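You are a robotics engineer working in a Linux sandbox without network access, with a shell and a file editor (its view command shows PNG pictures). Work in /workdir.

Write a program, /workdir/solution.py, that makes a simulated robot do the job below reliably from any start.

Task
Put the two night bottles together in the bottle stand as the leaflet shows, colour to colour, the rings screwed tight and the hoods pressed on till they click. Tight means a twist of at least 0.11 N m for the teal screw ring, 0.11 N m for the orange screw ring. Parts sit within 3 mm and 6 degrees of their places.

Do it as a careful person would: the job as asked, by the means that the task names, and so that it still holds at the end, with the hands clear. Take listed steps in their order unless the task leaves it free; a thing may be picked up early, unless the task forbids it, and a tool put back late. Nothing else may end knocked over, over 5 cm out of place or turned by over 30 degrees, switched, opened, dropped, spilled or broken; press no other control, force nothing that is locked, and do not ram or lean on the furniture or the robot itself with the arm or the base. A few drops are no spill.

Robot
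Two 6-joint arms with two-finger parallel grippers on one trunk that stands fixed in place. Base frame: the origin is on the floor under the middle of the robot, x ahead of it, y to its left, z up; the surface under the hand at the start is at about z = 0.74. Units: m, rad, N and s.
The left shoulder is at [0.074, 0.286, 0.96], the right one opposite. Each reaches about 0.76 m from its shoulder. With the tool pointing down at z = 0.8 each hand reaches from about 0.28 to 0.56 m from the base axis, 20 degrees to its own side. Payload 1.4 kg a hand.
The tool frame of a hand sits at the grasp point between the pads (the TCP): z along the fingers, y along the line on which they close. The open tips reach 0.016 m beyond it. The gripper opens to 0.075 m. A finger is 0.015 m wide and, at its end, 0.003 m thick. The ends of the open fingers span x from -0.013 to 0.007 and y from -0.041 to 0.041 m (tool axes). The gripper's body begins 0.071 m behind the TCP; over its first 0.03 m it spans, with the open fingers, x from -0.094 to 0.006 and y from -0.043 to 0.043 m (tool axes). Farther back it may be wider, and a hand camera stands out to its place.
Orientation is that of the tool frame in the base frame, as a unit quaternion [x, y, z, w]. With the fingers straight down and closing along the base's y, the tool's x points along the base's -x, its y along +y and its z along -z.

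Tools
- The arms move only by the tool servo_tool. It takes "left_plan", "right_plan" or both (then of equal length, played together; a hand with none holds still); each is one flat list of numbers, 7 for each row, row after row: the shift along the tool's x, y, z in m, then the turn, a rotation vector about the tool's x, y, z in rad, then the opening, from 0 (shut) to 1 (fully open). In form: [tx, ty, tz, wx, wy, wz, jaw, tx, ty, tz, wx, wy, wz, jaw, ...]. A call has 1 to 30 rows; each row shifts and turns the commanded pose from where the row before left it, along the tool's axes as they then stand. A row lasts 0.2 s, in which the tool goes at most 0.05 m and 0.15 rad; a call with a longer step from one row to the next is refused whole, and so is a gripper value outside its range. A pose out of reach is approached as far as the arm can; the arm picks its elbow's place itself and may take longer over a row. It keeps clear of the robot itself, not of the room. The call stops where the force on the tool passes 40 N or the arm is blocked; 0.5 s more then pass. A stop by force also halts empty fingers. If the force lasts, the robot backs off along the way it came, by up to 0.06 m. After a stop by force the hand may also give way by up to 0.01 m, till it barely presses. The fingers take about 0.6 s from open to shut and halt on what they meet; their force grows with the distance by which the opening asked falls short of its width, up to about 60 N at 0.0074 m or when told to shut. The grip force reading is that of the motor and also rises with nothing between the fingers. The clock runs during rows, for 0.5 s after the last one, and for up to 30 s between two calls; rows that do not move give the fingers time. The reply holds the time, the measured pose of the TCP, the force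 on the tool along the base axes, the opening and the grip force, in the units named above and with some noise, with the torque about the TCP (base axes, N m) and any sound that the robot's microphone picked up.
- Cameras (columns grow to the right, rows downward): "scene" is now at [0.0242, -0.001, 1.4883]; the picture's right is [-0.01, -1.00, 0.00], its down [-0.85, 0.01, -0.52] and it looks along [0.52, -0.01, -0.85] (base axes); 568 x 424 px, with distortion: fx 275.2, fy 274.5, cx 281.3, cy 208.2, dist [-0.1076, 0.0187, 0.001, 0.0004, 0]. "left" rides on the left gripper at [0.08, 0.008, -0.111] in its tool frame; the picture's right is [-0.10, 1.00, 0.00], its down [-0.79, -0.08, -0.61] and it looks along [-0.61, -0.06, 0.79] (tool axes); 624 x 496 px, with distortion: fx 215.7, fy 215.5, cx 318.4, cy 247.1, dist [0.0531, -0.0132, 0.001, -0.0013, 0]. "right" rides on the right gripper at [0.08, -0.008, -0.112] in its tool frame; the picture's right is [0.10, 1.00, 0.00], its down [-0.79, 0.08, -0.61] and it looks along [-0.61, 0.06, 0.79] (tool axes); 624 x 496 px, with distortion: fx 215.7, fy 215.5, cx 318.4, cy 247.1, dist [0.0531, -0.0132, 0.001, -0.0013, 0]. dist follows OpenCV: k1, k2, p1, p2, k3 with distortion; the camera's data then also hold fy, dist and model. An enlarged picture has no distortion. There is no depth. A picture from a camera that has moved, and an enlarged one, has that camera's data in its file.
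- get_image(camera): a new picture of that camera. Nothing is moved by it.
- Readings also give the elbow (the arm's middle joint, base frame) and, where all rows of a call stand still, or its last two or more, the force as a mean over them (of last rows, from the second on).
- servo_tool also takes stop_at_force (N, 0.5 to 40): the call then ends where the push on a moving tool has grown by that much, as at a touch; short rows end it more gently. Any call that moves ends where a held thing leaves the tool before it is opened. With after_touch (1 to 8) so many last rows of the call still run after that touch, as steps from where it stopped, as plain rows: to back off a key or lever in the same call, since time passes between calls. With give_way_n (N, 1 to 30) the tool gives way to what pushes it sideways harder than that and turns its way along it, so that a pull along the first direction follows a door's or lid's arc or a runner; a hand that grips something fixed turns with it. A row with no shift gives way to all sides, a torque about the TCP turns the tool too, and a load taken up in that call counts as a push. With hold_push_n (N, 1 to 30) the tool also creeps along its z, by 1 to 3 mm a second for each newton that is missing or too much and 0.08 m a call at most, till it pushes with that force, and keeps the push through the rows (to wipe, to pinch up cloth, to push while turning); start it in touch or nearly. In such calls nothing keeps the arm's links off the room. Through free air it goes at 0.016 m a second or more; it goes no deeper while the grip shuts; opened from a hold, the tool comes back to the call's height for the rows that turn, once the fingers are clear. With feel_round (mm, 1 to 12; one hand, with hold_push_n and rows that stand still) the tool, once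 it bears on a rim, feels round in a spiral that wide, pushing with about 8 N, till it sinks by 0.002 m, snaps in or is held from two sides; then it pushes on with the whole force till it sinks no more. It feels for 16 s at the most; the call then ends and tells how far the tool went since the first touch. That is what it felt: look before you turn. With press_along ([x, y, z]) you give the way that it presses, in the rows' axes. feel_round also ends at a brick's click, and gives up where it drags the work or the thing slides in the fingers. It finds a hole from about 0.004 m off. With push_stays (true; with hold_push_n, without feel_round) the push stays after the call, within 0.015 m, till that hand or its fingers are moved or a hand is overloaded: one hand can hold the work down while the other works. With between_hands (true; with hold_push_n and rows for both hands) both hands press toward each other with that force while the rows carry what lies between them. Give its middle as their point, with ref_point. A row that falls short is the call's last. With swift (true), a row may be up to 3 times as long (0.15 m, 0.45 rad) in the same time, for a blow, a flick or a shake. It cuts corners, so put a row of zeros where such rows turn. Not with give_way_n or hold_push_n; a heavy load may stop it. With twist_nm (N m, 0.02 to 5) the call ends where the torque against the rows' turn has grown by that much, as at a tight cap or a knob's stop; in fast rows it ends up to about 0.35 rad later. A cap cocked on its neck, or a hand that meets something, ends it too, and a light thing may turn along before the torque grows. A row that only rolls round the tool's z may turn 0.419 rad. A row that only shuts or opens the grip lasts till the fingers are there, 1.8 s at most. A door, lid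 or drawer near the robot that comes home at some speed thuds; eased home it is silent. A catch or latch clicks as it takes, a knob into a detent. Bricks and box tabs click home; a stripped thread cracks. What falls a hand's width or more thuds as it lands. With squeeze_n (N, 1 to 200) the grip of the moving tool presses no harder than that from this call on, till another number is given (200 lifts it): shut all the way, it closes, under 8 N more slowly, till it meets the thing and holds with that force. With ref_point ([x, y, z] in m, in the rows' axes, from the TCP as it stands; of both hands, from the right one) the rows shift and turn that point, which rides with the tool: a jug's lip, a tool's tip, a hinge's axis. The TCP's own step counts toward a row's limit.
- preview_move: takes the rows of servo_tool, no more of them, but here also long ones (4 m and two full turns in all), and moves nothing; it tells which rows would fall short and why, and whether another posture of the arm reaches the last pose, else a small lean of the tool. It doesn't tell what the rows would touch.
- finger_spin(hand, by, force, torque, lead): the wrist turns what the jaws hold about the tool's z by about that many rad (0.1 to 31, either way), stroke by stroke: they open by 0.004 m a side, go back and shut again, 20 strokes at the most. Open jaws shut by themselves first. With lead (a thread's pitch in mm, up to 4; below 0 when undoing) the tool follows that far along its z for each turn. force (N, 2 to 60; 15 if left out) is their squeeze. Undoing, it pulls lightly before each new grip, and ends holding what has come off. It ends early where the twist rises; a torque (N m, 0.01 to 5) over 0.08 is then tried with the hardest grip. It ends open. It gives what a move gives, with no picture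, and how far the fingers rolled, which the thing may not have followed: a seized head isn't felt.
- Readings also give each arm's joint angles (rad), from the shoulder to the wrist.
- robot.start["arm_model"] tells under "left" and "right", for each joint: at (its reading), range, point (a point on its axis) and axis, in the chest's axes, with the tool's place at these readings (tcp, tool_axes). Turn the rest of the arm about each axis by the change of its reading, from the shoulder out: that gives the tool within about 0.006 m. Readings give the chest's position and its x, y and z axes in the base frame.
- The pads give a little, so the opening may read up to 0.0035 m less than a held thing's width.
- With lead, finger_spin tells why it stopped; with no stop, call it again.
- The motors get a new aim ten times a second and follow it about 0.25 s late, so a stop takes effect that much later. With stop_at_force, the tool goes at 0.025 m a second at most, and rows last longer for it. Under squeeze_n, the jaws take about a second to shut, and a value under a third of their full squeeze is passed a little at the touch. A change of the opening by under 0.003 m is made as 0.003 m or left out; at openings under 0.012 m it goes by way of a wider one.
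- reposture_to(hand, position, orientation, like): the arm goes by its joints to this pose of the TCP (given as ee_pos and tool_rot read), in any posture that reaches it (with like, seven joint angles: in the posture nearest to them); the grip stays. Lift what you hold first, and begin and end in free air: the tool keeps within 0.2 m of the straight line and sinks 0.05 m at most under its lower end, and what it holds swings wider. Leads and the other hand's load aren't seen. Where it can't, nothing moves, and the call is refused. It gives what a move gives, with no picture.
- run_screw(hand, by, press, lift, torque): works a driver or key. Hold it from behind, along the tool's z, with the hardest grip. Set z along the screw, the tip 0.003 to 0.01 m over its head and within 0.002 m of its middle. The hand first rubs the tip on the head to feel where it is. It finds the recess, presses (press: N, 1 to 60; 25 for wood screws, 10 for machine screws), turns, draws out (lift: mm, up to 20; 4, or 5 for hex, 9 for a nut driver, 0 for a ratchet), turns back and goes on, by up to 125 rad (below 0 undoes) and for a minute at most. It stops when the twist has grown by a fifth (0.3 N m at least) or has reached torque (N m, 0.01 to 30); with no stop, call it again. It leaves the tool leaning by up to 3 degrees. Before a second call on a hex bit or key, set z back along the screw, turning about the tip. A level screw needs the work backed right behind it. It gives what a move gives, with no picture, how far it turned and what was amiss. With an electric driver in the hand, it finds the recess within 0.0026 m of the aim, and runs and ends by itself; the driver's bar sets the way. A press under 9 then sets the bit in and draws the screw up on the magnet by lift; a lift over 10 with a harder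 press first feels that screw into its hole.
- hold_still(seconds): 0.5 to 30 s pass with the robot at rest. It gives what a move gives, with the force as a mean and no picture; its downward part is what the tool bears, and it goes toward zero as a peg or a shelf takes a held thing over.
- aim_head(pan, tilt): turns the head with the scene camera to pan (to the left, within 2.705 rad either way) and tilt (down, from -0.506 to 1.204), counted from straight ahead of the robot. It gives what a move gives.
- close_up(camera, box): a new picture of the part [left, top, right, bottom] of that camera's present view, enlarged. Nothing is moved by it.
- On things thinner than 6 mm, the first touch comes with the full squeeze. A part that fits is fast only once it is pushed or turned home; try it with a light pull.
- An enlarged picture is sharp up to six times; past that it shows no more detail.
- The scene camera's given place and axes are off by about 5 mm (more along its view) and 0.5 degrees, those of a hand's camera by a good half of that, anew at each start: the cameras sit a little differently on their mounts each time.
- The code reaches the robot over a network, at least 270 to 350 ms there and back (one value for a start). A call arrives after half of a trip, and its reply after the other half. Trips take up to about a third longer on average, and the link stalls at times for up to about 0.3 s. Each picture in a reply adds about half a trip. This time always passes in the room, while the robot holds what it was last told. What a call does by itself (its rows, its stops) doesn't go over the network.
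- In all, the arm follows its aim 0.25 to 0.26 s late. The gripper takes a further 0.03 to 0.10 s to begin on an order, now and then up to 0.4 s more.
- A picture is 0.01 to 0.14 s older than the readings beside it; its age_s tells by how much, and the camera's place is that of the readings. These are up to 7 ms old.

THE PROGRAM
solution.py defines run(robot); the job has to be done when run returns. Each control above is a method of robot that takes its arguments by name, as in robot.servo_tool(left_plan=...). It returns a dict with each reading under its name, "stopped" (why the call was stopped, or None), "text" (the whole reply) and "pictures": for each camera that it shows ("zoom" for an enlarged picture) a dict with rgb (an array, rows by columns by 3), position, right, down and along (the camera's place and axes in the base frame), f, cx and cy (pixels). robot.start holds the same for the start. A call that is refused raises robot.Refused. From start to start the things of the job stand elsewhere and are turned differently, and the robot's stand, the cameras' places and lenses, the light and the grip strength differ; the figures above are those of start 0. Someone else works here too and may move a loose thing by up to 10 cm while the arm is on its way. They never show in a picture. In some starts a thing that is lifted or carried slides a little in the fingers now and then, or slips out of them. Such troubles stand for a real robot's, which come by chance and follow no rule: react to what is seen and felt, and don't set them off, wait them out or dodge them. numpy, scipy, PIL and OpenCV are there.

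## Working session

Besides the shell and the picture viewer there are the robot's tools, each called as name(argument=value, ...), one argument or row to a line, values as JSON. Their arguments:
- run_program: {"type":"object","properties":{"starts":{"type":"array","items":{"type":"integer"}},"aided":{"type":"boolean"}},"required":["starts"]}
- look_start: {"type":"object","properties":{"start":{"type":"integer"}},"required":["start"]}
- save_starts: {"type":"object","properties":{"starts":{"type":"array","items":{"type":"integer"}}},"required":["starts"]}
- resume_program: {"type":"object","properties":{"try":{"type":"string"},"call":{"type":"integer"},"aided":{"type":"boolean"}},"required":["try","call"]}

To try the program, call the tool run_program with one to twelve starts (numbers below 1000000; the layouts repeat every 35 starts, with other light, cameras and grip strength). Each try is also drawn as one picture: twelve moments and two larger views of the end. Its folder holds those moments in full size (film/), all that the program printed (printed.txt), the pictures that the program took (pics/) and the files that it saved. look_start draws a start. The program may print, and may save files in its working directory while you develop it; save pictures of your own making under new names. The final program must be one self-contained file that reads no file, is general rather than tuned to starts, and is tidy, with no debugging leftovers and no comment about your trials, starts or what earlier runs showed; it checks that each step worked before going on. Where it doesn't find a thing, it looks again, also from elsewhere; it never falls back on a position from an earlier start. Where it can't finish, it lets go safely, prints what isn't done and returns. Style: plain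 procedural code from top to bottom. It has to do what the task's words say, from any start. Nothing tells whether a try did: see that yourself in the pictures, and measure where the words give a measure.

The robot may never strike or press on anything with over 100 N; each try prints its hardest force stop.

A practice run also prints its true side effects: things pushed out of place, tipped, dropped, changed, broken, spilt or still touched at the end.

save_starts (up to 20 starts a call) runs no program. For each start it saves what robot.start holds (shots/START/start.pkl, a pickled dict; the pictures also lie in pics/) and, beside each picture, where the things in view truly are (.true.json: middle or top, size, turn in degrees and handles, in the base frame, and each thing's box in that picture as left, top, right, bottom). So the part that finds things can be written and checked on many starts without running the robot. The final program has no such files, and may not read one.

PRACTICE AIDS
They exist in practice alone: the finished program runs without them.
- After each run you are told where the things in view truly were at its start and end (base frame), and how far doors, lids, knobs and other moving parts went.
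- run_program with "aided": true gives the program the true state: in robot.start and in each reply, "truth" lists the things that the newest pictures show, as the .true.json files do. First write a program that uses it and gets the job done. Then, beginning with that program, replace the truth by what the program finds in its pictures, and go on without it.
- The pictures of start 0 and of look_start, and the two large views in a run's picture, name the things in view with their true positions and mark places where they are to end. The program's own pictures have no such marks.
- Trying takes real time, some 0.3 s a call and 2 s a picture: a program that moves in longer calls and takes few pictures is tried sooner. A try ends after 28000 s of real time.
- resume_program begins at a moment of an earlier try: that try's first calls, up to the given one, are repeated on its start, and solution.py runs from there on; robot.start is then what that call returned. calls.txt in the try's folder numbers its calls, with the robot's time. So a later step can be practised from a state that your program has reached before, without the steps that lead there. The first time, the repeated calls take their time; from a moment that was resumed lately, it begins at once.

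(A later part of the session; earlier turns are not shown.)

```bash
cd /workdir; cat src/c_filter.py src/d_motion.py
```

```text
# ---------------------------------------------------------------- the filter

# Standard deviations of the errors (m, rad).
SCENE_ERROR = [0.004, 0.004, 0.006] + [0.007] * 3
MOUNT_ERROR = [0.002, 0.002, 0.004] + [0.004] * 3
ARM_ERROR = [0.012, 0.012, 0.012, 0.012, 0.012, 0.05] + [0.01] * 3 + [0.003] * 3 + [0.02] * 3 + [0.003] * 3
POSTURE_ERROR = np.array([0.003] * 3 + [0.015] * 3)


def add_state(name, deviations, mean=0.0):
    """Gives the filter a block of unknowns, or starts an existing block anew."""
    if name not in S.block:
        S.block[name] = slice(len(S.x), len(S.x) + len(deviations))
        S.x, S.P = np.pad(S.x, (0, len(deviations))), np.pad(S.P, (0, len(deviations)))
    block = S.block[name]
    S.x[block], S.P[block], S.P[:, block] = mean, 0, 0
    S.P[block, block] = np.diag(np.square(deviations))


def loosen(name, deviations):
    S.P[S.block[name], S.block[name]] += np.diag(np.square(deviations))


def put_part(name, parent, position, deviations, R=np.eye(3)):
    """Sets where a part's foot is believed to be, in the frame of its parent (None: the base)."""
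    part = S.parts[name]
    part.parent, part.R, part.known = parent, R, True
    add_state(name, deviations, np.r_[position, 0, 0])


def located(name):
    """Whether the place of a part is known, and that of whatever it sits on."""
    return name not in S.parts or (S.parts[name].known and located(S.parts[name].parent))


def arm_error_basis(hand, p, R):
    """Shift and turn of the tool per unknown of the arm: joint offsets, sag, tool offset, base offset."""
    points, axes, _, _ = arm_frames(hand, solve_arm(hand, p, R)[0])
    joints = np.hstack([np.cross(axes, p - points), axes]).T
    masses = [(points[2] + points[3]) / 2, points[4]]
    sag = [np.cross(masses[0] - points[1], -UP) @ axes[1] + np.cross(masses[1] - points[1], -UP) @ axes[1],
           np.cross(masses[0] - points[2], -UP) @ axes[2] + np.cross(masses[1] - points[2], -UP) @ axes[2],
           np.cross((points[4] + p) / 2 - points[3], -UP) @ axes[3] * 4]
    return np.hstack([joints, joints[:, 1:4] * sag, np.kron(np.eye(2), R), np.eye(6)[:, :3]])


def note_pose(hand, p, R):
    """Takes in a hand's pose as read. What was learnt about its last posture fades as it moves."""
    arm = S.arms[hand]
    joints = solve_arm(hand, p, R)[0]
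    change = np.linalg.norm(p - arm.noted[0]) + 0.1 * np.linalg.norm(rotvec(R @ arm.noted[1].T))
    if change > 0.002:
        keep = np.exp(-change / 0.15)
        block = S.block[hand + " posture"]
        S.x[block] *= keep
        S.P[block] *= keep
        S.P[:, block] *= keep
        loosen(hand + " posture", POSTURE_ERROR * np.sqrt(1 - keep ** 2))
        arm.noted = p, R
    arm.read, arm.joints, arm.basis = (p, R), joints, arm_error_basis(hand, p, R)


def note_reply(reply):
    if "left_ee_pos" in reply:
        S.reply = reply
        for hand in SIDE:
            note_pose(hand, *read_pose(reply, hand))
    return reply


def read_pose(reply, hand):
    return np.array(reply[hand + "_ee_pos"], float), Rotation.from_quat(reply[hand + "_tool_rot"]).as_matrix()


def frame(name):
    """Best estimate of the pose of a hand or part, and its twist per change of the filter's state."""
    G = np.zeros((6, len(S.x)))
    if name is None:
        return np.zeros(3), np.eye(3), G
    if name in SIDE:
        arm = S.arms[name]
        error = arm.basis @ S.x[S.block[name]] + S.x[S.block[name + " posture"]]
        p, R = arm.read[0] + error[:3], rot(error[3:]) @ arm.read[1]
        G[:, S.block[name + " posture"]] = about(p)
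        G[:, S.block[name]] = about(p) @ arm.basis
        return p, R, G
    part, x = S.parts[name], S.x[S.block[name]]
    p, R, G = frame(part.parent)
    p, own = p + R @ x[:3], R @ part.R
    G[:, S.block[name]] = np.hstack([about(p, R)[:, :3], about(p, own)[:, 3:5]])
    return p, own @ rot([x[3], x[4], 0]), G


def middle_of(name):
    p, R, _ = frame(name)
    return p + R[:, 2] * SHAPES[S.parts[name].kind].height / 2


def aim(view):
    """Brings the view's camera pose up to date with the filter."""
    if view.camera in SIDE:
        p, R, view.G = frame(view.camera)
        p, R = p + R @ S.arms[view.camera].mount[0], R @ S.arms[view.camera].mount[1]
    else:
        (p, R), view.G = view.read, np.zeros((6, len(S.x)))
    block = S.block[view.camera + " camera"]
    view.p, view.R = p + R @ S.x[block][:3], R @ rot(S.x[block][3:])
    view.G[:, block] = about(view.p, R)
    return view


def take_in(camera, picture):
    view = make_view(camera, picture)
    if camera in SIDE:
        offset, turn = S.arms[camera].mount
        R = view.read[1] @ turn.T
        note_pose(camera, view.read[0] - R @ offset, R)
    return aim(view)


def update(G, fit, slack):
    """Takes in a fit of the twist G @ state, which also holds an error of covariance slack."""
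    gain = S.P @ G.T @ np.linalg.inv(np.eye(6) + fit.H @ (G @ S.P @ G.T + slack))
    S.x = S.x + gain @ fit.b
    S.P = S.P - gain @ fit.H @ G @ S.P
    S.P = (S.P + S.P.T) / 2


def fit_part(view, name):
    """Fits a part's outline near where the filter expects it; None if too little of it is in view."""
    aim(view)
    p, R, G = frame(name)
    G = G - view.G
    shape = SHAPES[S.parts[name].kind]
    middle = p + R[:, 2] * shape.height / 2
    if not in_picture(view, middle, -0.05 * view.f[0] / np.linalg.norm(middle - view.p)):
        return None
    distance = np.linalg.norm(middle - view.p)
    pixel = distance / view.f[0]
    rough = 2.0 if S.parts[name].kind in ("bottle", "hood") else 1.0
    M = about(middle, turn_onto(UP, unit(middle - view.p)))
    size_error = 0.003 + 0.25 * pixel / shape.radius
    slack = M @ np.diag(np.square([0.0001 + 0.2 * pixel] * 2 + [distance * size_error] + [0.005 + size_error] * 3)) \
        @ M.T * rough
    shares = []

    def trace(twist):
        points, tangents, share = visible_outline(view, name, moved(twist, p, middle), rot(twist[3:]) @ R)
        shares.append(share)
        return points, tangents

    spread = G @ S.P @ G.T + slack
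    fit = fit_outline(view, trace, middle, spread)
    if fit is None or shares[-1] < 0.15:
        return None
    fit.G, fit.slack, fit.share = G, slack, shares[-1]
    fit.surprise = fit.twist @ np.linalg.solve(spread, fit.twist)
    fit.good = fit.quality > {"teat": 0.3, "bottle": 0.35, "hood": 0.35}.get(S.parts[name].kind, 0.45) and fit.surprise < 30
    return fit


def observe(view, names):
    """Fits these parts in the view, and takes in the fits that are good. Returns all fits by name."""
    fits = {}
    for name in names:
        fit = fit_part(view, name) if located(name) else None
        if fit is not None:
            fits[name] = fit
            if fit.good:
                update(fit.G, fit, fit.slack)
    return fits


def observe_fingers(view):
    """Finds the empty fingers in their hand's picture, which tells how the camera sits on its mount."""
    hand = view.camera
    p, R, G = frame(hand)
    pieces = list(zip(FINGER_OUTLINE, FINGER_OUTLINE[1:], (12, 6, 6, 3, 14, 12)))
    points = np.vstack([np.linspace(a, b, 2 * count + 1)[1::2] for a, b, count in pieces])
    tangents = np.vstack([[unit(b - a)] * count for a, b, count in pieces])
    points += [0, S.reply[hand + "_opening"] / 2, 0]
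    points, tangents = (np.vstack([v, v * [1, -1, 1]]) @ R.T for v in (points, tangents))
    seen = in_picture(aim(view), p + points)
    slack = about(p) @ np.diag(np.square([0.0002] * 3 + [0.003] * 3)) @ about(p).T
    G, fits = G - view.G, []
    for depth in np.arange(-0.012, 0.013, 0.003):
        shift = depth * unit(p - view.p)
        fit = fit_outline(view, lambda twist: (moved(twist, p + shift + points[seen], p), tangents[seen]), p,
                          G @ S.P @ G.T + slack)
        fit.b += fit.H[:, :3] @ shift
        fits.append(fit)
    best = max(fits, key=lambda fit: fit.quality)
    if best.quality > 0.8:
        update(G, best, slack)
    return best.quality > 0.8


def start_filter(reply):
    S.x, S.P, S.block, S.arms, S.parts = np.zeros(0), np.zeros((0, 0)), {}, {}, {}
    S.leaflet, S.clicks = None, 0
    add_state("scene camera", SCENE_ERROR)
    for hand in SIDE:
        p, R = read_pose(reply, hand)
        position, axes = make_view(hand, reply["pictures"][hand]).read
        S.arms[hand] = SimpleNamespace(noted=(p, R), command=(p, R), jaw=1.0, push=0.0, astray=False,
                                       watching=False, mount=((position - p) @ R, R.T @ axes))
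        add_state(hand, ARM_ERROR)
        add_state(hand + " posture", POSTURE_ERROR)
        add_state(hand + " camera", MOUNT_ERROR)
    for colour in COLOURS:
        for kind in PROFILES:
            S.parts[f"{colour} {kind}"] = SimpleNamespace(kind=kind, colour=colour, known=False, parent=None, grip=None,
                                                           seated=False, clicked=False, done=False, attempts=0, doubts=0)
            add_state(f"{colour} {kind}", [0.0] * 5)
    note_reply(reply)
    S.whole = {camera: take_in(camera, reply["pictures"][camera]) for camera in SIDE}




# ---------------------------------------------------------------- moving and looking

TOUCH = 7.0     # an upward force over this is more than the joints' friction


class Setback(Exception):
    """A step did not work; the text says what was seen or felt."""


def require(condition, text):
    if not condition:
        raise Setback(text)


def call(tool, **arguments):
    reply = note_reply(getattr(S.robot, tool)(**arguments))
    S.clicks += any(line.startswith("heard") and ("snap" in line or "click" in line) for line in reply["text"].split("\n"))
    return reply


def reading_for(hand, p, R):
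    """The pose that a hand must read for its tool to be truly at p, R."""
    now, turned, _ = frame(hand)
    keep = np.exp(-(np.linalg.norm(p - now) + 0.1 * np.linalg.norm(rotvec(R @ turned.T))) / 0.15)
    read = p, R
    for _ in range(2):
        error = arm_error_basis(hand, *read) @ S.x[S.block[hand]] + keep * S.x[S.block[hand + " posture"]]
        read = p - error[:3], rot(-error[3:]) @ R
    return read


def play(hand, poses, step=0.04, turn=0.13, rest=2, **options):
    """Leads the commanded pose through these poses, then rests. Returns the last reply."""
    arm = S.arms[hand]
    rows, (p, R) = [], arm.command
    for goal, axes in poses:
        swing = rotvec(R.T @ axes)
        count = int(max(1, np.ceil(np.linalg.norm(goal - p) / step), np.ceil(np.linalg.norm(swing) / turn)))
        rows += [[*((goal - p) @ R @ rot(swing * i / count) / count), *(swing / count), arm.jaw] for i in range(count)]
        p, R = goal, axes
    rows += [[0.0] * 6 + [arm.jaw]] * rest
    for first in range(0, len(rows), 30):
        reply = call("servo_tool", **{hand + "_plan": np.ravel(rows[first:first + 30]).tolist()}, **options)
        if "out of reach" in reply["text"]:
            reply["stopped"] = "out of reach"
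        if reply["stopped"]:
            (p, R), arm.push = arm.read, 0.0
            break
    arm.command = p, R
    arm.astray |= bool(reply["stopped"]) or "hold_push_n" in options
    return reply


def nudge(hand, shift, rotation=np.eye(3), **options):
    p, R = S.arms[hand].command
    return play(hand, [(p + shift, rotation @ R)], **options)


def set_jaws(hand, width, rest=2, **options):
    S.arms[hand].jaw = float(np.clip(width / OPEN, 0, 1))
    return play(hand, [], rest=rest, **options)


def upward_force(hand):
    return S.reply.get(hand + "_mean force", S.reply[hand + "_ft_force"])[2]


def gripping(hand):
    return S.reply[hand + "_opening"] > 0.004


def check_move(hand, reply):
    require(held_by(hand) is None or gripping(hand), f"the {held_by(hand)} slipped out of the {hand} hand")
    require(reply["stopped"] in (None, "out of reach"), f"the {hand} hand {reply['stopped']}")


def travel(hand, p, R):
    """Moves a hand through free air. If its commanded pose is not known exactly, that is set anew first."""
    arm = S.arms[hand]
    arm.watching = False
    for _ in range(2):
        if arm.astray:
            arm.command, arm.astray = arm.read, False
            with suppress(S.robot.Refused):
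                call("reposture_to", hand=hand, position=arm.read[0].tolist(), like=S.reply[hand + "_joint angles"],
                     orientation=Rotation.from_matrix(arm.read[1]).as_quat().tolist())
        check_move(hand, play(hand, plan_route(hand, p, R), rest=4))
        if np.linalg.norm(frame(hand)[0] - p) < 0.03:
            return
        arm.astray = True
    raise Setback(f"the {hand} hand does not get through")


def park(hand):
    """Takes a hand aside. If the other one stands by to watch, that one leaves first."""
    if S.arms[OTHER[hand]].watching:
        park(OTHER[hand])
    spot = np.array([0.25, 0.5 * SIDE[hand], 1.0])
    if np.linalg.norm(frame(hand)[0] - spot) > 0.04:
        travel(hand, spot, tool_axes(0, 0))


def offset_from(hand, goal, way):
    """How far the tool stands off the pose goal() along way, and its miss across that."""
    miss = goal()[0] - frame(hand)[0]
    return -miss @ way, miss - (miss @ way) * way


def approach(hand, goal, way, end, stride, steer=0.8):
    """Goes against way in strides till the pose goal() is only end away. False if the tool meets something first.

    The joints' play makes the tool jump aside where it turns back, so the course is only corrected on the way down."""
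    arm = S.arms[hand]
    for _ in range(20):
        gap, aside = offset_from(hand, goal, way)
        if gap < end + 0.0008:
            return True
        down = (gap - end) / np.ceil((gap - end) / stride)
        shift, turn = steer * aside - way * down, rot(steer * rotvec(goal()[1] @ frame(hand)[1].T))
        require(solve_arm(hand, arm.read[0] + shift, turn @ arm.read[1])[1] > 0.001, f"the {hand} arm is too short")
        check_move(hand, nudge(hand, shift, turn, rest=3, step=np.clip(down / 3, 0.002, 0.015)))
        require((arm.read[0] - arm.command[0]) @ way < 0.02, f"the {hand} hand is held up")
        if upward_force(hand) > TOUCH:
            break
    return False


def line_up(hand, goal, way, end, tolerance):
    """Approaches till the pose goal() is only end away, and again from higher up if it is not met closely enough."""
    for again in range(4):
        if again:
            rise(hand, 0.012, way)
        free = approach(hand, goal, way, end, 0.004)
        gap, aside = offset_from(hand, goal, way)
        require(free or gap < end + 0.002, f"the {hand} hand meets something on its way down")
        if max(np.linalg.norm(aside), (end - gap) / 2) < tolerance * (1 + 0.4 * again):
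            return
    raise Setback(f"the {hand} hand does not get to its place")


def braced(hand, p, R, force):
    """The pose to command for the tool to stay at p, R under an upward force, since the joints are soft."""
    points, axes, _, _ = arm_frames(hand, solve_arm(hand, p, R)[0])
    J = np.hstack([np.cross(axes, p - points), axes]).T
    give = J @ (J[2] * force / JOINT_STIFFNESS)
    return p - give[:3], rot(-give[3:]) @ R


def bear_down(hand, force):
    """Adds this much to the downward push, without pushing sideways."""
    p, R = S.arms[hand].read
    spot, axes = braced(hand, p, R, force)
    S.arms[hand].push += force
    return nudge(hand, spot - p, axes @ R.T, step=0.003, rest=3)


def unload(hand):
    """Eases off until the tool no longer presses."""
    arm = S.arms[hand]
    for _ in range(6):
        force = upward_force(hand)
        if force < 4:
            break
        if arm.push > 1:
            bear_down(hand, -min(arm.push, force - 1))
        else:
            nudge(hand, UP * (force - 1) / 2500, step=0.003, rest=3)
    arm.push = 0.0
    if arm.astray:
        arm.command = arm.read[0], arm.command[1]


def rise(hand, height, way=UP):
    check_move(hand, nudge(hand, way * height, step=np.clip(height / 6, 0.004, 0.015), rest=2))


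def whole_view(camera):
    S.whole[camera] = take_in(camera, S.robot.get_image(camera=camera)["pictures"][camera])
    return S.whole[camera]


def enlarged_view(camera, point, radius):
    """An enlarged picture of what lies within radius of the point."""
    whole = aim(S.whole[camera])
    half = radius * whole.f[1] / max((point - whole.p) @ whole.R[:, 2], 0.03)
    half = np.clip(half, whole.size[1] / 12, whole.size[1] / 2 - 1) * whole.size / whole.size[1]
    middle = np.clip(project(whole, point), half, whole.size - half)
    box = [int(v) for v in (*(middle - half), *(middle + half))]
    return take_in(camera, S.robot.close_up(camera=camera, box=box)["pictures"]["zoom"])
```

```bash
cd /workdir; cat src/e_search.py src/f_plan.py
```

```text
# ---------------------------------------------------------------- searching the table

def ramp(x, low, high):
    return np.clip((x - low) / (high - low), 0, 1)


def table_grid(x, y, step):
    return np.stack(np.meshgrid(np.arange(*x, step), np.arange(*y, step), [TABLE], indexing="ij"), -1)[:, :, 0]


def material_maps(view):
    """How much each pixel looks like each material, judged against the colour of the table."""
    logs = np.log(view.rgb + 8)
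    grid = table_grid((0.28, 0.72), (-0.55, 0.55), 0.01).reshape(-1, 3)
    grid = grid[in_picture(view, grid)]
    red, green, blue = np.moveaxis(logs - np.median(sample(logs, project(view, grid)[None])[0], axis=0), -1, 0)
    cold, bluish = ramp(green - red, 0.35, 0.5), ramp(blue - green, 0.4, 0.5)
    maps = {"blue": cold * bluish, "teal": cold * (1 - bluish), "orange": ramp(red - blue, 0.15, 0.3),
            "pale": ramp(blue - red, 0.12, 0.24) * (1 - cold) * ramp(green, 0.0, 0.2)}
    for colour in COLOURS:
        maps[f"{colour} glass"] = cv2.morphologyEx(maps["pale"] + maps[colour], cv2.MORPH_CLOSE, np.ones((4, 4)))
    return maps


def evidence(view, kind, colour=None):
    """Where the picture shows the material of a part, and where nothing else explains the picture."""
    material = {"tube": "blue", "teat": "pale", "sleeve": "pale", "bottle": f"{colour} glass"}.get(kind, colour)
    free = view.free if material in ("blue", colour) else view.free * view.off_plates
    return view.maps[material] * free, free


def find_leaflet(view):
    """Finds the leaflet's lower edge, a long pale line on the table. Returns its middle and axes."""
    grid = table_grid((0.5, 1.0), (-0.65, 0.65), 0.004)
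    pale = sample(material_maps(view)["pale"], project(view, grid))
    cells = np.stack(np.mgrid[-30:31, -62:63], -1) * 0.004
    found = []
    for yaw in np.radians(np.arange(-24, 25)):
        R = rot(UP * yaw)
        depth, across = np.moveaxis(np.abs(cells @ R[:2, :2] - [0.008, 0]), -1, 0)
        inner = (depth < 0.008) & (across < LEAFLET[1] / 2)
        outer = (depth < 0.024) & (across < LEAFLET[1] / 2 + 0.016) & ~inner & (cells @ R[:2, 0] < 0.016)
        score = cv2.filter2D(pale, -1, inner / inner.sum() - outer / outer.sum())[10:95]
        found.append((score.max(), grid[10:95].reshape(-1, 3)[score.argmax()], R))
    return max(found, key=lambda f: f[0])[1:]


def resting(kind, middle, tilt, heading):
    """The pose of a part that rests on the table with its middle over this point."""
    shape = SHAPES[kind]
    R = rot(np.array([-np.sin(heading), np.cos(heading), 0]) * tilt)
    foot = middle - R[:, 2] * shape.height / 2
    return np.r_[foot[:2], TABLE - (shape.skin @ R[2]).min() * (tilt > 0)], R


def silhouette(view, skin, p, R):
    """Pixels that a thing covers, pixels just outside it, and the spacing of both."""
    cell = 0.002 * view.f[0] / np.linalg.norm(p - view.p)
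    uv = project(view, p + skin @ R.T) / cell
    corner = uv.min(0) - 4
    mask = np.zeros((uv.max(0) - corner + 5).astype(int), np.uint8)
    mask[tuple((uv - corner + 0.5).astype(int).T)] = 1
    mask = cv2.morphologyEx(mask, cv2.MORPH_CLOSE, np.ones((2, 2)))
    rim = cv2.dilate(mask, np.ones((5, 5))) > cv2.dilate(mask, np.ones((3, 3)))
    return [(np.argwhere(cells) + corner - 0.5) * cell for cells in (cv2.erode(mask, np.ones((3, 3))), rim)] + [cell]


def claim(view, name):
    """Marks the pixels of a known part as explained."""
    p, R, _ = frame(name)
    if in_picture(view, p, -60):
        inside, _, cell = silhouette(view, SHAPES[S.parts[name].kind].skin, p, R)
        for u, v in inside:
            cv2.circle(view.free, (round(u), round(v)), round(2 * cell), 0, -1)
    kind = S.parts[name].kind
    if kind in PLATES and plate_pose(kind) and in_picture(view, p, -200):
        p, R = plate_pose(kind)
        corners = np.array([(x, y, z) for x in (-0.5, 0.5) for y in (-0.5, 0.5) for z in (0, 1)]) * PLATES[kind][:3]
        cv2.fillConvexPoly(view.off_plates, cv2.convexHull(project(view, p + corners @ R.T).astype(np.int32)), 0)


def cover(view, material, free, skin, p, R, reach, least_seen=0.5):
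    """Slides a thing by up to reach. Returns the shifts, in m and in pixels, and how well each suits its colour."""
    shifts = np.stack(np.mgrid[-8:9, -8:9, :1], -1).reshape(-1, 3) * reach / 8
    middle = p + R @ skin.mean(0)
    pixels = (project(view, middle + shifts) - project(view, middle))[:, None]
    inside, outside = (cells[::len(cells) // 120 + 1] + pixels for cells in silhouette(view, skin, p, R)[:2])
    fill = sample(material, inside).mean(1) / np.maximum(sample(free, inside).mean(1), least_seen)
    return shifts, pixels, fill - sample(material, outside).mean(1)


def match(view, name, middle, tilt, heading, reach):
    """Slides a resting part by up to reach, to where its colour and outline suit the picture best."""
    kind = S.parts[name].kind
    p, R = resting(kind, middle, tilt, heading)
    result = SimpleNamespace(score=0.0, view=view, name=name, middle=middle, tilt=tilt, heading=heading)
    points, tangents, _ = visible_outline(view, name, p, R)
    if len(points) >= 20:
        every = len(points) // 80 + 1
        uv, normal, _ = outline_in_picture(view, points[::every], tangents[::every])
        shifts, pixels, score = cover(view, *evidence(view, kind, S.parts[name].colour), SHAPES[kind].skin, p, R, reach)
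        score *= 0.4 + 0.6 * np.minimum(edge_strength(view, uv + pixels, normal[None]) / 0.05, 1).mean(1)
        result.score, result.middle = score.max(), middle + shifts[score.argmax()]
    return result


def patches(view, material, height, radius):
    """Points at this height over the table where the picture shows a patch of the material."""
    grid = table_grid(*TABLE_AREA, 0.004) + UP * height
    mass = sample(material, project(view, grid)) * in_picture(view, grid)
    mass = cv2.GaussianBlur(mass, (0, 0), radius * 150) - cv2.GaussianBlur(mass, (0, 0), radius * 450)
    peaks = (mass == cv2.dilate(mass, np.ones((9, 9)))) & (mass > 0.15)
    return grid[peaks][np.argsort(-mass[peaks])[:6]]


def find_holder(views):
    """Finds the tube holder by its pale silhouette, and notes its two sleeves."""
    length, width, thickness, _ = PLATES["sleeve"]
    plate = np.mgrid[-length / 2:length / 2:0.002, -width / 2:width / 2:0.002, :thickness:3j].reshape(3, -1).T
    sleeves = np.array([[-0.03, 0, 0], [0.03, 0, 0]])
    skin = np.vstack([plate, *(SHAPES["sleeve"].skin + at for at in sleeves)])
    found = [(0.0,)]
    for view in views:
        material, free = evidence(view, "sleeve")
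        for peak in patches(view, material, 0.01, 0.04):
            for heading in np.radians(np.arange(0, 180, 7.5)):
                p, R = peak - UP * 0.01, rot(UP * heading)
                shifts, _, score = cover(view, material, free, skin, p, R, 0.024, least_seen=0.9)
                found.append((score.max(), p + shifts[score.argmax()], R, view))
    best = max(found, key=lambda f: f[0])
    if best[0] > 0.65:
        for colour, at in zip(COLOURS, sleeves):
            accept(f"{colour} sleeve", best[1] + best[2] @ at, np.eye(3), best[3], views)


def refine(guess):
    for reach, swing in ((0.008, 0.14), (0.003, 0.06)):
        guess = max((match(guess.view, guess.name, guess.middle, guess.tilt, guess.heading + turn, reach)
                     for turn in ((-swing, 0, swing) if np.sin(guess.tilt) > 0.1 else (0,))), key=lambda g: g.score)
    return guess


def guesses(view, name, tilts):
    """The best match of a part at each unexplained patch of its colour, for each tilt."""
    kind, found = S.parts[name].kind, []
    for tilt in np.radians(tilts):
        p, R = resting(kind, np.zeros(3), tilt, 0)
        height = p[2] - TABLE + R[2, 2] * SHAPES[kind].height * (0.8 if kind == "tube" else 0.5)
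        for peak in patches(view, evidence(view, kind, S.parts[name].colour)[0], height, SHAPES[kind].radius):
            headings = np.arange(16 if np.sin(tilt) > 0.1 else 1) * np.pi / 8
            best = max((match(view, name, peak, tilt, heading, 0.028) for heading in headings), key=lambda g: g.score)
            if best.score > 0.25:
                found.append(refine(best))
    return found


def put_resting(name, p, R):
    lying = abs(R[2, 2]) < 0.99
    put_part(name, None, p, [0.006, 0.006] + ([0.003, 0.08, 0.08] if lying else [0.0003, 0.003, 0.003]), R)


def accept(name, p, R, view, views):
    """Notes a part that was found in one of the views, and marks it as explained in all of them."""
    put_resting(name, p, R)
    observe(view, [name])
    for other in views:
        claim(aim(other), name)


def merit(guess):
    """Weighs a guess by its colour match and by how closely its outline can be fitted."""
    put_resting(guess.name, *resting(S.parts[guess.name].kind, guess.middle, guess.tilt, guess.heading))
    fit = fit_part(guess.view, guess.name)
    S.parts[guess.name].known = False
    return guess.score + (fit.quality if fit else 0) - (0.1 if guess.tilt else 0)


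def search_kind(views, kind, tilts, least):
    missing = [name for name, part in S.parts.items() if part.kind == kind and not part.known]
    found = [guess for view in views for name in missing for guess in guesses(view, name, tilts)]
    while found:
        best = max(found, key=lambda g: g.score)
        if best.score < least:
            break
        if len(tilts) > 1:
            best = max((g for g in found if g.name == best.name and g.score > best.score - 0.15), key=merit)
        accept(best.name, *resting(kind, best.middle, best.tilt, best.heading), best.view, views)
        found = [refine(g) if np.linalg.norm((g.middle - best.middle)[:2]) < 0.1 else g
                 for g in found if g.name != best.name]


def search(views):
    """Looks in these views for all the parts whose place is not known, the clear ones first."""
    for view in views:
        view.maps = material_maps(aim(view))
        view.free, view.off_plates = np.ones((2, *view.size[::-1]), np.float32)
        cv2.fillPoly(view.free, [project(view, leaflet_corners()).astype(np.int32)], 0)
        for name in S.parts:
            if located(name):
                claim(view, name)
    for kind in ("socket", "hood", "ring", "tube", "teat", "bottle"):
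        search_kind(views, kind, (0,), 0.85)
    if plate_pose("sleeve") is None:
        find_holder(views)
    for kind in ("socket", "hood", "ring", "tube", "bottle", "teat"):
        search_kind(views, kind, (0, *TILTS.get(kind, ())), 0.6)


def plate_pose(kind):
    """The middle and the axes of the plate under the sockets or the sleeves; None if it is not known."""
    if not all(S.parts[f"{colour} {kind}"].known for colour in COLOURS):
        return None
    a, b = (frame(f"{colour} {kind}")[0] for colour in COLOURS)
    R = rot(UP * np.arctan2(b[1] - a[1], b[0] - a[0]))
    return (a + b) / 2 - R[:, 1] * (0.006 if kind == "socket" else 0), R


def leaflet_corners():
    p, R = S.leaflet
    return p + np.array([(LEAFLET[0] * up, LEAFLET[1] / 2 * side, LEAFLET[2] * up)
                         for up, side in ((0, 1), (0, -1), (1, -1), (1, 1))]) @ R.T


# ---------------------------------------------------------------- planning

AZIMUTHS = np.radians(np.arange(0, 360, 10))
CRUISE = TABLE + 0.118      # over this height the hands clear whatever stands loose on the table
FAR = 0.03                  # clearances are not worked out beyond this


def piece_points(slabs, spacing):
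    """Points on the surface of a convex piece of the gripper."""
    points = []
    for a, b in zip(slabs, slabs[1:]):
        for t in np.linspace(0, 1, int(abs(a[0] - b[0]) / spacing) + 2):
            z, x0, x1, y0, y1 = np.add(np.multiply(a, 1 - t), np.multiply(b, t))
            xs, ys = (np.linspace(low, high, int((high - low) / spacing) + 2) for low, high in ((x0, x1), (y0, y1)))
            points += [(x, y, z) for x in xs for y in ys if t == 0 or x in xs[[0, -1]] or y in ys[[0, -1]]]
    return np.array(points) / 1000


FINGER_POINTS = np.vstack([piece_points(slabs, spacing) for slabs, spacing in zip(FINGER_PIECES, (6, 10, 22))])
BODY_POINTS = np.vstack([piece_points(slabs, 16) for slabs in BODY_PIECES])


def gripper_points(opening):
    finger = FINGER_POINTS + [0, opening / 2, 0]
    return np.vstack([finger, finger * [1, -1, 1], BODY_POINTS]).astype(np.float32)


def part_distance(kind, local):
    table = SHAPES[kind].distance
    r = np.minimum(np.hypot(local[..., 0], local[..., 1]) * 1000 + 0.5, table.shape[1] - 1)
    return table[np.clip(local[..., 2] * 1000 + 40.5, 0, len(table) - 1).astype(int), r.astype(int)]


def free_distance(points, skip=()):
    """How far points are from the nearest obstacle over the table, up to FAR."""
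    flat = points.reshape(-1, 3)
    x, y, z = np.ascontiguousarray(flat.T)
    distance = np.minimum(np.maximum(x - 0.18, z - 0.9), FAR)
    distance = np.minimum(distance, np.maximum(np.hypot(x - 0.06, np.abs(y) - 0.3) - 0.07, z - 1.02))
    if S.leaflet is not None:
        depth, across, height = ((flat - S.leaflet[0]) @ S.leaflet[1]).T
        face = (height * LEAFLET[0] - depth * LEAFLET[2]) / np.hypot(LEAFLET[0], LEAFLET[2])
        distance = np.minimum(distance, np.max([face, np.abs(across) - LEAFLET[1] / 2, height - LEAFLET[2]], 0) - 0.006)
    for kind, (length, width, thickness, corner) in PLATES.items():
        if plate_pose(kind):
            p, R = plate_pose(kind)
            near = np.flatnonzero(z < TABLE + thickness + FAR)
            local = (flat[near] - p) @ R
            aside = np.linalg.norm(np.maximum(np.abs(local[:, :2]) - [length / 2, width / 2] + corner, 0), axis=1)
            distance[near] = np.minimum(distance[near], np.maximum(aside - corner, local[:, 2] - thickness))
    for name, part in S.parts.items():
        if located(name) and name not in skip and part.parent not in SIDE:
            p, R, _ = frame(name)
            shape = SHAPES[part.kind]
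            middle, bound = p + R[:, 2] * shape.height / 2, np.hypot(shape.radius, shape.height / 2) + FAR
            near = np.flatnonzero((np.abs(x - middle[0]) < bound) & (np.abs(y - middle[1]) < bound)
                                  & (z < middle[2] + bound))
            distance[near] = np.minimum(distance[near], part_distance(part.kind, (flat[near] - p) @ R))
    return distance.reshape(points.shape[:-1])


def placed(points, p, R):
    """Points of the tool frame in the base frame, for each of the poses p, R."""
    return p[..., None, :].astype(np.float32) + points @ np.swapaxes(R, -1, -2).astype(np.float32)


def reach_margin(hand, p, R):
    """How far the arm is from its nearest limit at these poses, in rad, allowing for its readings' error."""
    (now, turned, _), read = frame(hand), S.arms[hand].read
    joints, spare = solve_arm(hand, p + R @ ((read[0] - now) @ turned), R @ (turned.T @ read[1]))
    return np.minimum(np.minimum(joints - JOINT_LOW, JOINT_HIGH - joints).min(-1), spare * 4.5)


def way_in(R):
    """The direction, nearest to the vertical, in which open jaws can leave what lies between them."""
    return unit(UP - R[..., 1] * R[..., 2:, 1])


def hover_rise(hand, p, R, least):
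    """How far over p the tool hovers: by least, and on to the cruising height as far as the arm reaches."""
    heights = np.linspace(max(least, CRUISE - p[2] - (moving_points(hand) @ R[2]).min()), least, 8)
    margins = reach_margin(hand, p + heights[:, None] * UP, np.broadcast_to(R, (8, 3, 3)))
    return heights[np.argmax(np.minimum(margins, 0.08))]


def grip_table(grip):
    """Tool poses for a grip, in the part's frame, by lean and azimuth."""
    height, width, _, leans = GRIPS[grip]
    R = tool_axes(AZIMUTHS, leans[:, None])
    overlap = np.minimum(0.003 + 0.005 * ramp(np.abs(leans), 0.8, 1.5), width / 3)
    on_axis = np.stack([0.0007 + 0.003 * np.sin(leans), 0 * leans, 0.016 - overlap], -1)
    p = -np.einsum("laij,lj->lai", R, on_axis)
    p[..., 2] = height - (R[..., 2, :] @ np.array([[0.0065, 0, 0.016], [-0.005, 0, 0.016]]).T).min(-1)
    return p, R


def rate(hand, p, R, opening, rise, skip):
    """The cost of working at each of these tool poses and of rising from it; infinite where it can't be done."""
    way = way_in(R)
    margin = np.min([reach_margin(hand, p + shift, R) for shift in (-0.004 * UP, way * 0.04, UP * rise)], 0)
    points = gripper_points(opening)
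    need = np.interp(points[:, 2], [-0.06, 0.01], [0.007, 0.002])
    over_table = (p[..., 2:] + R[..., 2, :] @ points.T - TABLE - need).min(-1)
    able = (margin > 0.03) & (way[..., 2] > 0.5) & (R[..., 2, 2] < 0.1) & (over_table > -0.0035)
    path = p[able][:, None] + way[able][:, None] * np.array([0, 0.012, 0.03, 0.055])[:, None]
    cloud = placed(points, path, R[able][:, None])
    room = (free_distance(cloud, skip) - need).min((1, 2), initial=FAR)
    room = np.minimum(room, np.maximum(4 * over_table[able], over_table[able] - 0.0015) + 0.002)
    slant = np.arccos(np.clip(-R[able][:, 2, 2], -1, 1))
    cost = np.full(able.shape, np.inf)
    tightness = np.where(room > -0.007, 2 * ramp(-room, -0.014, 0) ** 2 + 2000 * np.maximum(-room, 0), np.inf)
    cost[able] = (tightness + 0.06 / (margin[able] - 0.025) + slant * (slant + 0.3 + (R[able][:, 2, 0] > 0))
                  + 2 * R[able][:, 2, 1] ** 2 + 0.1 * np.abs(solve_arm(hand, p[able], R[able])[0][:, 5]))
    return cost


def jaw_widths(grip):
    """Openings for going round a part: a roomy one and one for tight places."""
    widest = 2 * SHAPES[grip].radius if grip in SHAPES else 0
    return min(OPEN, max(GRIPS[grip][1] + 0.022, widest + 0.014)), GRIPS[grip][1] + 0.009


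def stack_of(name):
    """The socket that a part belongs on, and what is seated there."""
    names = [f"{S.parts[name].colour} {kind}" for kind in SEATS]
    return [f"{S.parts[name].colour} socket", *(other for other in names if S.parts[other].seated and other != name)]


def seat_of(name):
    """A part's place on the stand: its pose there, what it rests on and goes down past, and how far."""
    below, height, depth, close = SEATS[S.parts[name].kind]
    base = f"{S.parts[name].colour} {below}"
    return SimpleNamespace(pose=lambda: (frame(base)[0] + UP * height, np.eye(3)), base=base, support=stack_of(name),
                           depth=depth, close=close, cost=0.0)


def spot_for(p, R, height, cost):
    """A place over the table, in the form that seat_of gives, with the cost of the work that is left from there."""
    return SimpleNamespace(pose=lambda: (p + UP * height, R), support=[], depth=0.02, cost=cost + 100 * height)


def rate_grips(hand, grip, pose, opening, rise, skip):
    """The cost of each tool pose of grip_table on a part at this pose."""
    p, R = grip_table(grip)
    return rate(hand, pose[0] + p @ pose[1].T, pose[1] @ R, opening, rise, skip)


def cheapest(plans):
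    return min((plan for plan in plans if plan and np.isfinite(plan.cost)), key=lambda plan: plan.cost, default=None)


def rate_picks(name, pose, grips):
    """The cost of every way to pick up a part at this pose, by hand, grip and opening."""
    skip = [name, *stack_of(name)] if S.parts[name].parent in S.parts else [name]
    return {(hand, grip, opening): rate_grips(hand, grip, pose, opening, 0.045, skip) + extra
            for hand in SIDE for grip in grips for opening, extra in zip(jaw_widths(grip), (0, 0.8))}


def plan_move(name, picks, place):
    """The best of these picks for taking a part to the place; None if there is none."""
    plans, there = [], {}
    for (hand, grip, opening), cost in picks.items():
        if np.isfinite(cost).any():
            if (hand, grip) not in there:
                there[hand, grip] = rate_grips(hand, grip, place.pose(), jaw_widths(grip)[1], place.depth + 0.015,
                                               [name, *place.support]).min(1, keepdims=True)
            total = cost + there[hand, grip] + place.cost
            best = np.unravel_index(total.argmin(), total.shape)
            plans.append(SimpleNamespace(cost=total[best], hand=hand, grip=grip, opening=opening, index=best))
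    return cheapest(plans)


def free_spots(name):
    """Points on the table that have room round them, the best first."""
    grid = table_grid((0.3, 0.56), (-0.42, 0.43), 0.02).reshape(-1, 3)
    room = np.full(len(grid), 0.13)
    for other, part in S.parts.items():
        if other != name and part.known and part.parent is None:
            size = {"socket": 0.06, "sleeve": 0.04}.get(part.kind, 0.03)
            room = np.minimum(room, np.linalg.norm((grid - middle_of(other))[:, :2], axis=1) - size)
    merit, spots = room - 0.15 * np.linalg.norm(grid - [0.42, 0, TABLE], axis=1), []
    while len(spots) < 5 and merit.max() > -0.01:
        spots.append(grid[merit.argmax()])
        merit[np.linalg.norm(grid - spots[-1], axis=1) < 0.12] = -1
    return spots


def stopovers(name):
    """Places where a part can be let go on the table, by the cost of taking it on from there to its seat."""
    kind, stops = S.parts[name].kind, []
    for spot, (tilt, ways) in product(free_spots(name), RELEASES[kind].items()):
        for heading in np.radians(np.arange(0, 360, 30)):
            if tilt or not heading:
                pose = resting(kind, spot, np.radians(tilt), heading)
                onward = plan_move(name, rate_picks(name, pose, [kind]), seat_of(name))
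                cost = onward.cost + 0.5 if onward else 20 + tilt / 30
            stops += [spot_for(*resting(kind, spot, np.radians(held), heading), height, cost + abs(held - tilt) / 30)
                      for held, height in ways if held or not heading]
    return sorted(stops, key=lambda stop: stop.cost)


def plan_pick(name):
    """How to pick a part up, and where to put it down first if it can't go to its seat in that grip."""
    kind, pose = S.parts[name].kind, frame(name)[:2]
    picks = rate_picks(name, pose, [kind])
    best, stops = plan_move(name, picks, seat_of(name)), None
    if best is None or best.cost > 4.5:
        picks.update(rate_picks(name, pose, SPARE_GRIPS.get(kind, ())))
        least = min(cost.min() for cost in picks.values())
        candidates = stopovers(name) if least + 2 < (best.cost if best else np.inf) else []
        for stop in candidates:
            plan = plan_move(name, picks, stop) if best is None or least + stop.cost + 0.5 < best.cost else None
            if plan and (best is None or plan.cost < best.cost):
                best, stops = plan, candidates
    require(best is not None, f"the {name} can't be reached")
    return best, stops


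def held_by(hand):
    return next((name for name, part in S.parts.items() if part.known and part.parent == hand), None)


def moving_points(hand):
    """Points of the gripper and of what it holds, in the tool frame."""
    points, name = gripper_points(S.reply[hand + "_opening"]), held_by(hand)
    if name is None:
        return points
    (p, R, _), (foot, axes, _) = frame(hand), frame(name)
    return np.vstack([points, (foot + SHAPES[S.parts[name].kind].skin[::17] @ axes.T - p) @ R]).astype(np.float32)


def raised(hand, p, R, rise):
    """The joints' readings for a pose that is raised, and drawn towards the shoulder as far as that takes."""
    spots = p + UP * rise + np.arange(0, 0.25 if rise else 0.01, 0.01)[:, None] * unit((shoulder(hand) - p) * [1, 1, 0])
    margins = reach_margin(hand, spots, np.broadcast_to(R, (len(spots), 3, 3)))
    joints = solve_arm(hand, *reading_for(hand, spots[np.argmax(np.minimum(margins, 0.06))], R))[0]
    return np.clip(joints, JOINT_LOW + 0.02, JOINT_HIGH - 0.02)


def plan_route(hand, p, R):
    """Poses to command for a path to p, R that is straight in the joints, by way of higher poses if need be."""
    (now, turned, _), read, routes = frame(hand), S.arms[hand].read, []
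    points = ((placed(moving_points(hand), now, turned) - read[0]) @ read[1]).astype(np.float32)
    for first, second in ((0, 0), (0.03, 0.03), (0.07, 0), (0, 0.07), (0.07, 0.07), (0.12, 0.12), (0.18, 0.18)):
        stations = [S.arms[hand].joints, raised(hand, now, turned, first), raised(hand, p, R, second),
                    raised(hand, p, R, 0)]
        joints = np.vstack([np.linspace(a, b, int(np.abs(b - a).max() / 0.03) + 2)
                            for a, b in zip(stations, stations[1:])])
        spots, axes = (np.array(column) for column in zip(*(arm_frames(hand, q)[2:] for q in joints)))
        cloud = placed(points, spots, axes)
        room = np.minimum(free_distance(cloud), cloud[..., 2] - CRUISE + FAR).min(1)
        steps = np.maximum(np.linalg.norm(np.diff(spots, axis=0), axis=1), 0.3 * np.abs(np.diff(joints, axis=0)).max(1))
        gone = np.r_[0, np.cumsum(steps)]
        wanted = np.minimum(np.minimum(room[0] + 0.2 * gone, room[-1] + 0.2 * (gone[-1] - gone)) - 0.004, 0.022)
        marks = np.searchsorted(gone, np.linspace(0, gone[-1], int(gone[-1] / 0.03) + 2)[1:-1])
        routes.append(((room - wanted).min(), [(spots[i], axes[i]) for i in [*marks, -1]]))
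        if routes[-1][0] >= 0:
            break
    return max(routes, key=lambda route: route[0])[1]
```

```bash
cd /workdir; head -270 src/g_steps.py
```

```text
# ---------------------------------------------------------------- keeping track of the parts

def missing():
    return [name for name, part in S.parts.items() if not part.known and part.kind != "sleeve"]


def forget(name):
    """Notes that the place of a part is no longer known, nor that of its twin on the same plate."""
    kind = S.parts[name].kind
    for lost in [f"{colour} {kind}" for colour in COLOURS] if kind in PLATES else [name]:
        S.parts[lost].known, S.parts[lost].seated, S.parts[lost].parent = False, False, None


def observe_all(view, names):
    """Takes in these parts. If a hand's picture shows them badly, that hand may be far from where it is read."""
    before, trials = (S.x, S.P), []
    for number in range(min(len(names), 3) + 1 if view.camera in SIDE else 1):
        S.x, S.P = before[0].copy(), before[1].copy()
        if number:
            loosen(view.camera + " posture", 4 * POSTURE_ERROR)
        first = max(number - 1, 0)
        fits = observe(view, names[first:] + names[:first])
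        trials.append((np.mean([fit.quality for fit in fits.values()] or [1]) - 0.08 * bool(number), fits, S.x, S.P))
        if trials[-1][0] > 0.55:
            break
    _, fits, S.x, S.P = max(trials, key=lambda trial: trial[0])
    return fits


def check_table(view):
    """Takes in the parts on the table and the stand, and forgets those that should show plainly but don't."""
    distances = {name: np.linalg.norm(middle_of(name) - view.p) for name, part in S.parts.items()
                 if located(name) and part.parent not in SIDE and in_picture(view, middle_of(name), -40)}
    for name, fit in observe_all(view, sorted(distances, key=distances.get)).items():
        part = S.parts[name]
        plain = fit.share > 0.55 and view.f[0] / distances[name] > 500
        if plain and fit.quality < 0.25 and part.parent is None and (view.camera == "scene" or part.doubts < 2):
            part.doubts += 1
            forget(name)


def survey():
    """Finds the parts with the head's camera, and any that it doesn't show with the hands' cameras."""
    for hand in SIDE:
        park(hand)
    S.leaflet = find_leaflet(whole_view("scene"))
    tiles = [enlarged_view("scene", np.array([0.47, y, TABLE]), 0.27) for y in (0.33, 0, -0.33)]
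    for tile in tiles:
        check_table(tile)
    search(tiles)
    for name in S.parts:
        if located(name) and S.parts[name].parent is None and frame(name)[1][2, 2] < 0.95:
            check_table(enlarged_view("scene", middle_of(name), 0.07))
    for hand, side in SIDE.items():
        for x, y, azimuth in ((0.33, 0.42, -0.5), (0.4, 0.2, -0.3), (0.4, 0.0, -0.7), (0.3, 0.1, -1.3)):
            if missing() and held_by(hand) is None:
                travel(hand, np.array([x, y * side, 0.97]), tool_axes(azimuth * side, 0.1))
                search([whole_view(hand)])
        park(hand)
    S.surveyed = True


def look_round(hand):
    """Checks with the hand's camera that the things on the table are still where they were."""
    before = missing()
    check_table(whole_view(hand))
    lost = [name for name in missing() if name not in before]
    require(not lost, "no longer in the same place: " + ", ".join(lost))


def keeps_apart(hand, q, busy):
    """Whether an arm stays clear of these points on its way to the joint angles q."""
    body = np.vstack([np.vstack([arm_balls(hand, at), placed(gripper_points(OPEN)[::9], *arm_frames(hand, at)[2:])])
                      for at in np.linspace(q, S.arms[hand].joints, 8, endpoint=False)])
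    return np.linalg.norm(body[:, None] - busy, axis=-1).min() > 0.17


def watch(hand, name):
    """Takes the idle hand to where its camera sees the work on a part across the view of the working hand."""
    eye, work = OTHER[hand], middle_of(name) * [1, 1, 0] + UP * (TABLE + 0.1)
    own = unit(work - aim(S.whole[hand]).p)
    busy = np.vstack([arm_balls(hand, S.arms[hand].joints), placed(moving_points(hand)[::9], *frame(hand)[:2])])
    marks = work + np.array([(x, y, z) for x in (-1, 1) for y in (-1, 1) for z in (-3, -1.5, 0, 1, 2)]) * 0.02
    others = [(SHAPES[part.kind], *frame(other)[:2]) for other, part in S.parts.items()
              if located(other) and np.linalg.norm((middle_of(other) - work)[:2]) > 0.04]
    stations = []
    for bearing, distance, askance, lean in product(SIDE[hand] * np.radians(np.arange(20, 161, 10)),
                                                    (0.26, 0.33, 0.42), (0, 0.6, -0.6), (0.3, 0.6, 0.9)):
        p = work + [-distance * np.cos(bearing), -distance * np.sin(bearing), 0.1]
        R = tool_axes(bearing + askance, lean)
        if reach_margin(eye, p, R) > 0.15 and free_distance(placed(gripper_points(OPEN)[::3], p, R)).min() > 0.025:
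            camera = p + R @ S.arms[eye].mount[0]
            hidden = np.any([hidden_by_gripper(p, R, OPEN, marks, camera, True), hidden_by_arm(hand, marks, camera, False),
                             *(hidden_by(shape, (marks - at) @ axes, (camera - at) @ axes) for shape, at, axes in others)], 0)
            across = np.linalg.norm(np.cross(own, unit(work - camera)))
            stations.append((across - distance - hidden.mean() - 0.2 * abs(askance) - 0.1 * abs(lean - 0.6), p, R))
    for _, p, R in sorted(stations, key=lambda station: -station[0]):
        if keeps_apart(eye, solve_arm(eye, p, R)[0], busy):
            S.arms[eye].jaw = 1.0
            travel(eye, p, R)
            look_round(eye)
            S.arms[eye].watching = True
            return


def close_views(hand, name):
    """Enlarged pictures of a part, from the other hand if it watches, and from the working hand."""
    middle, views = middle_of(name), []
    if S.arms[OTHER[hand]].watching:
        half = (middle[2] - TABLE) / 2
        views.append(enlarged_view(OTHER[hand], middle - UP * (half - 0.02), half + 0.025))
    radius = max(0.055, SHAPES[S.parts[name].kind].height * 0.75)
    return [*views, enlarged_view(hand, middle - UP * 0.01, radius)]


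def freedoms(name, shift, swing):
    """The ways in which a part can move, as changes of its state. In the jaws it moves along the pads only."""
    part, foot = S.parts[name], S.x[S.block[name]][:3]
    if part.parent in SIDE:
        return np.vstack([np.eye(5)[[0, 2]] * shift, np.r_[np.cross([0, 1, 0], foot - [0, 0, 0.01]), 0, 1] * swing])
    a, b = part.R[:, :2].T * GRIPS[part.kind][0]
    return np.vstack([np.eye(3, 5) * shift, np.r_[b, 1, 0] * swing, np.r_[-a, 0, 1] * swing])


def refit(name, views, moves):
    """Fits a part that may have made these moves, from several first guesses. True if it shows in the views."""
    block, before, trials = S.block[name], (S.x, S.P), []
    for spread, offset, handicap in [(0.2, 0, 0), (1, 0, 0.03), *((0.6, move, 0.07) for move in np.r_[moves, -moves])]:
        S.x, S.P = before[0].copy(), before[1].copy()
        S.x[block] += 2 * offset
        S.P[block, block] += spread ** 2 * moves.T @ moves
        for view in views:
            observe(view, [name])
        fits = [fit for fit in (fit_part(view, name) for view in views) if fit]
        score = np.mean([fit.quality - 0.01 * fit.surprise for fit in fits] or [0]) - handicap
        trials.append((score, any(fit.good for fit in fits), S.x, S.P))
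        if len(trials) > 1 and max(trial[0] for trial in trials) > 0.68:
            break
    _, seen, *best = max(trials, key=lambda trial: trial[0])
    S.x, S.P = best if seen else before
    return seen


def look_closely(hand, name, shift, swing, support=()):
    """Fits the support, and a part that may have shifted and swung, in enlarged pictures. True if the part shows."""
    views = close_views(hand, name)
    fits = [fit for view in views for fit in (observe if view.camera == hand else observe_all)(view, support).values()]
    if fits and not any(fit.good for fit in fits):
        forget(support[0])
        raise Setback("the stand is not where it was")
    return refit(name, views, freedoms(name, shift, swing))


def look_for(hand, name, shift, swing, support=()):
    """Looks closely at a part that is not held, and gives it up for lost if it does not show."""
    if not look_closely(hand, name, shift, swing, support):
        forget(name)
        raise Setback(f"the {name} is not where it should be")


# ---------------------------------------------------------------- picking and placing

def go_over(hand, p, R, least):
    """Parks the other hand, takes this one to hover over the pose, and looks round."""
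    park(OTHER[hand])
    travel(hand, p + UP * hover_rise(hand, p, R, least), R)
    look_round(hand)


def close_on(hand, grip):
    """Shuts the jaws. Returns how much wider they stand than the part should let them: 0 if they have it."""
    _, width, squeeze, _ = GRIPS[grip]
    set_jaws(hand, 0, rest=6, squeeze_n=squeeze)
    spare = S.reply[hand + "_opening"] - width
    return spare - np.clip(spare, -max(0.0035, width * (0.28 if grip in SOFT else 0.1)), 0.002)


def take_hold(hand, name, grip):
    """Notes that a part now rides with the hand, square between the pads."""
    (p, R, _), (foot, axes, _) = frame(hand), frame(name)
    across, axis = np.array([0.0, 1, 0]), unit(axes[:, 2] @ R * [1, 0, 1])
    put_part(name, hand, (foot - p) @ R * [1, 0, 1], [0.001, 0.0003, 0.001, 0.008, 0.02],
             np.stack([np.cross(across, axis), across, axis], -1))
    S.parts[name].grip = grip


def pick(name, plan):
    hand, below = plan.hand, S.parts[name].parent
    offset, hold = (table[plan.index] for table in grip_table(plan.grip))
    way = way_in(frame(name)[1] @ hold)

    def goal(short=0.0):
        foot, axes, _ = frame(name)
        p, R = foot + axes @ offset + way * short, axes @ hold
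        lowest = placed(gripper_points(plan.opening), p, R)[:, 2].min()
        return p + UP * max(0, TABLE + 0.001 - lowest), R

    S.arms[hand].jaw = plan.opening / OPEN
    loosen(name, [0.003, 0.003, 0, 0, 0])
    go_over(hand, *goal(0.045), 0.005)
    require(approach(hand, lambda: goal(0.045), UP, 0, 0.015), f"the fingers meet something over the {name}")
    look_for(hand, name, 0.003, 0.08)
    require(approach(hand, goal, way, 0.022, 0.015), f"the fingers meet something at the {name}")
    look_for(hand, name, 0.002, 0.03)
    approach(hand, goal, way, 0.008, 0.007)
    for short in (0, 0.0025):
        look_for(hand, name, 0.0015, 0.02)
        line_up(hand, lambda: goal(short), way, 0, 0.0013)
        spare = close_on(hand, plan.grip)
        if spare <= 0 or short:
            break
        set_jaws(hand, plan.opening, rest=4)
        rise(hand, 0.012, way)
    require(spare == 0, f"the jaws did not close on the {name} as they should")
    take_hold(hand, name, plan.grip)
    rise(hand, hover_rise(hand, *frame(hand)[:2], seat_of(name).depth + 0.01 if below else 0.04))


def carrying_pose(hand, name, foot, axes, spin):
    """The tool pose that has the held part at foot, axes, with the jaws turned by spin about its axis."""
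    (p, R, _), (own_foot, own_axes, _) = frame(hand), frame(name)
    across = R[:, 1] @ own_axes
    M = axes @ rot(UP * (spin - np.arctan2(-across[0], across[1]))) @ own_axes.T
    return foot + M @ (p - own_foot), M @ R


def plan_carry(hand, name, place):
    """The best way to hold a part at a place in the present grip: its cost, and the tool's goal as a function."""
    p, R = map(np.array, zip(*(carrying_pose(hand, name, *place.pose(), spin) for spin in AZIMUTHS)))
    cost = rate(hand, p, R, jaw_widths(S.parts[name].grip)[1], place.depth + 0.015, place.support)
    return SimpleNamespace(cost=cost.min() + place.cost, place=place,
                           goal=lambda: carrying_pose(hand, name, *place.pose(), AZIMUTHS[cost.argmin()]))


def misfit(name):
    """How far a part is off its seat: aside, upwards, and in tilt."""
    foot, axes, _ = frame(name)
    miss = foot + (axes[:, 2] - UP) * GRIPS[S.parts[name].kind][0] - seat_of(name).pose()[0]
    return np.array([np.linalg.norm(miss[:2]), miss[2], np.arccos(min(1, axes[2, 2]))])


def lose_hold(name):
    """Notes that a part has left the hand. If it was over its seat, that is where it is looked for first."""
    base = seat_of(name).base
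    over_seat = located(base) and misfit(name)[0] < 0.02
    forget(name)
    if over_seat:
        put_part(name, base, UP * SEATS[S.parts[name].kind][1], [0.0005] * 3 + [0.005] * 2)


def let_go(hand, name):
    """Opens the jaws and lifts the hand clear."""
    unload(hand)
    set_jaws(hand, jaw_widths(S.parts[name].grip)[1] + 0.004, rest=4)
    lose_hold(name)
    rise(hand, 0.05, way_in(frame(hand)[1]))


def put_down(name, places=None):
    """Puts a held part down on a free spot of the table, so that it can be picked up in another grip."""
    hand = S.parts[name].parent
    carry = cheapest(plan_carry(hand, name, place) for place in places or stopovers(name))
    require(carry is not None, f"there is no room to put the {name} down")
    go_over(hand, *carry.goal(), 0.035)
    look_closely(hand, name, 0.003, 0.08)
    approach(hand, carry.goal, UP, 0.012, 0.012)
    approach(hand, carry.goal, UP, 0.001, 0.004)
    let_go(hand, name)
```

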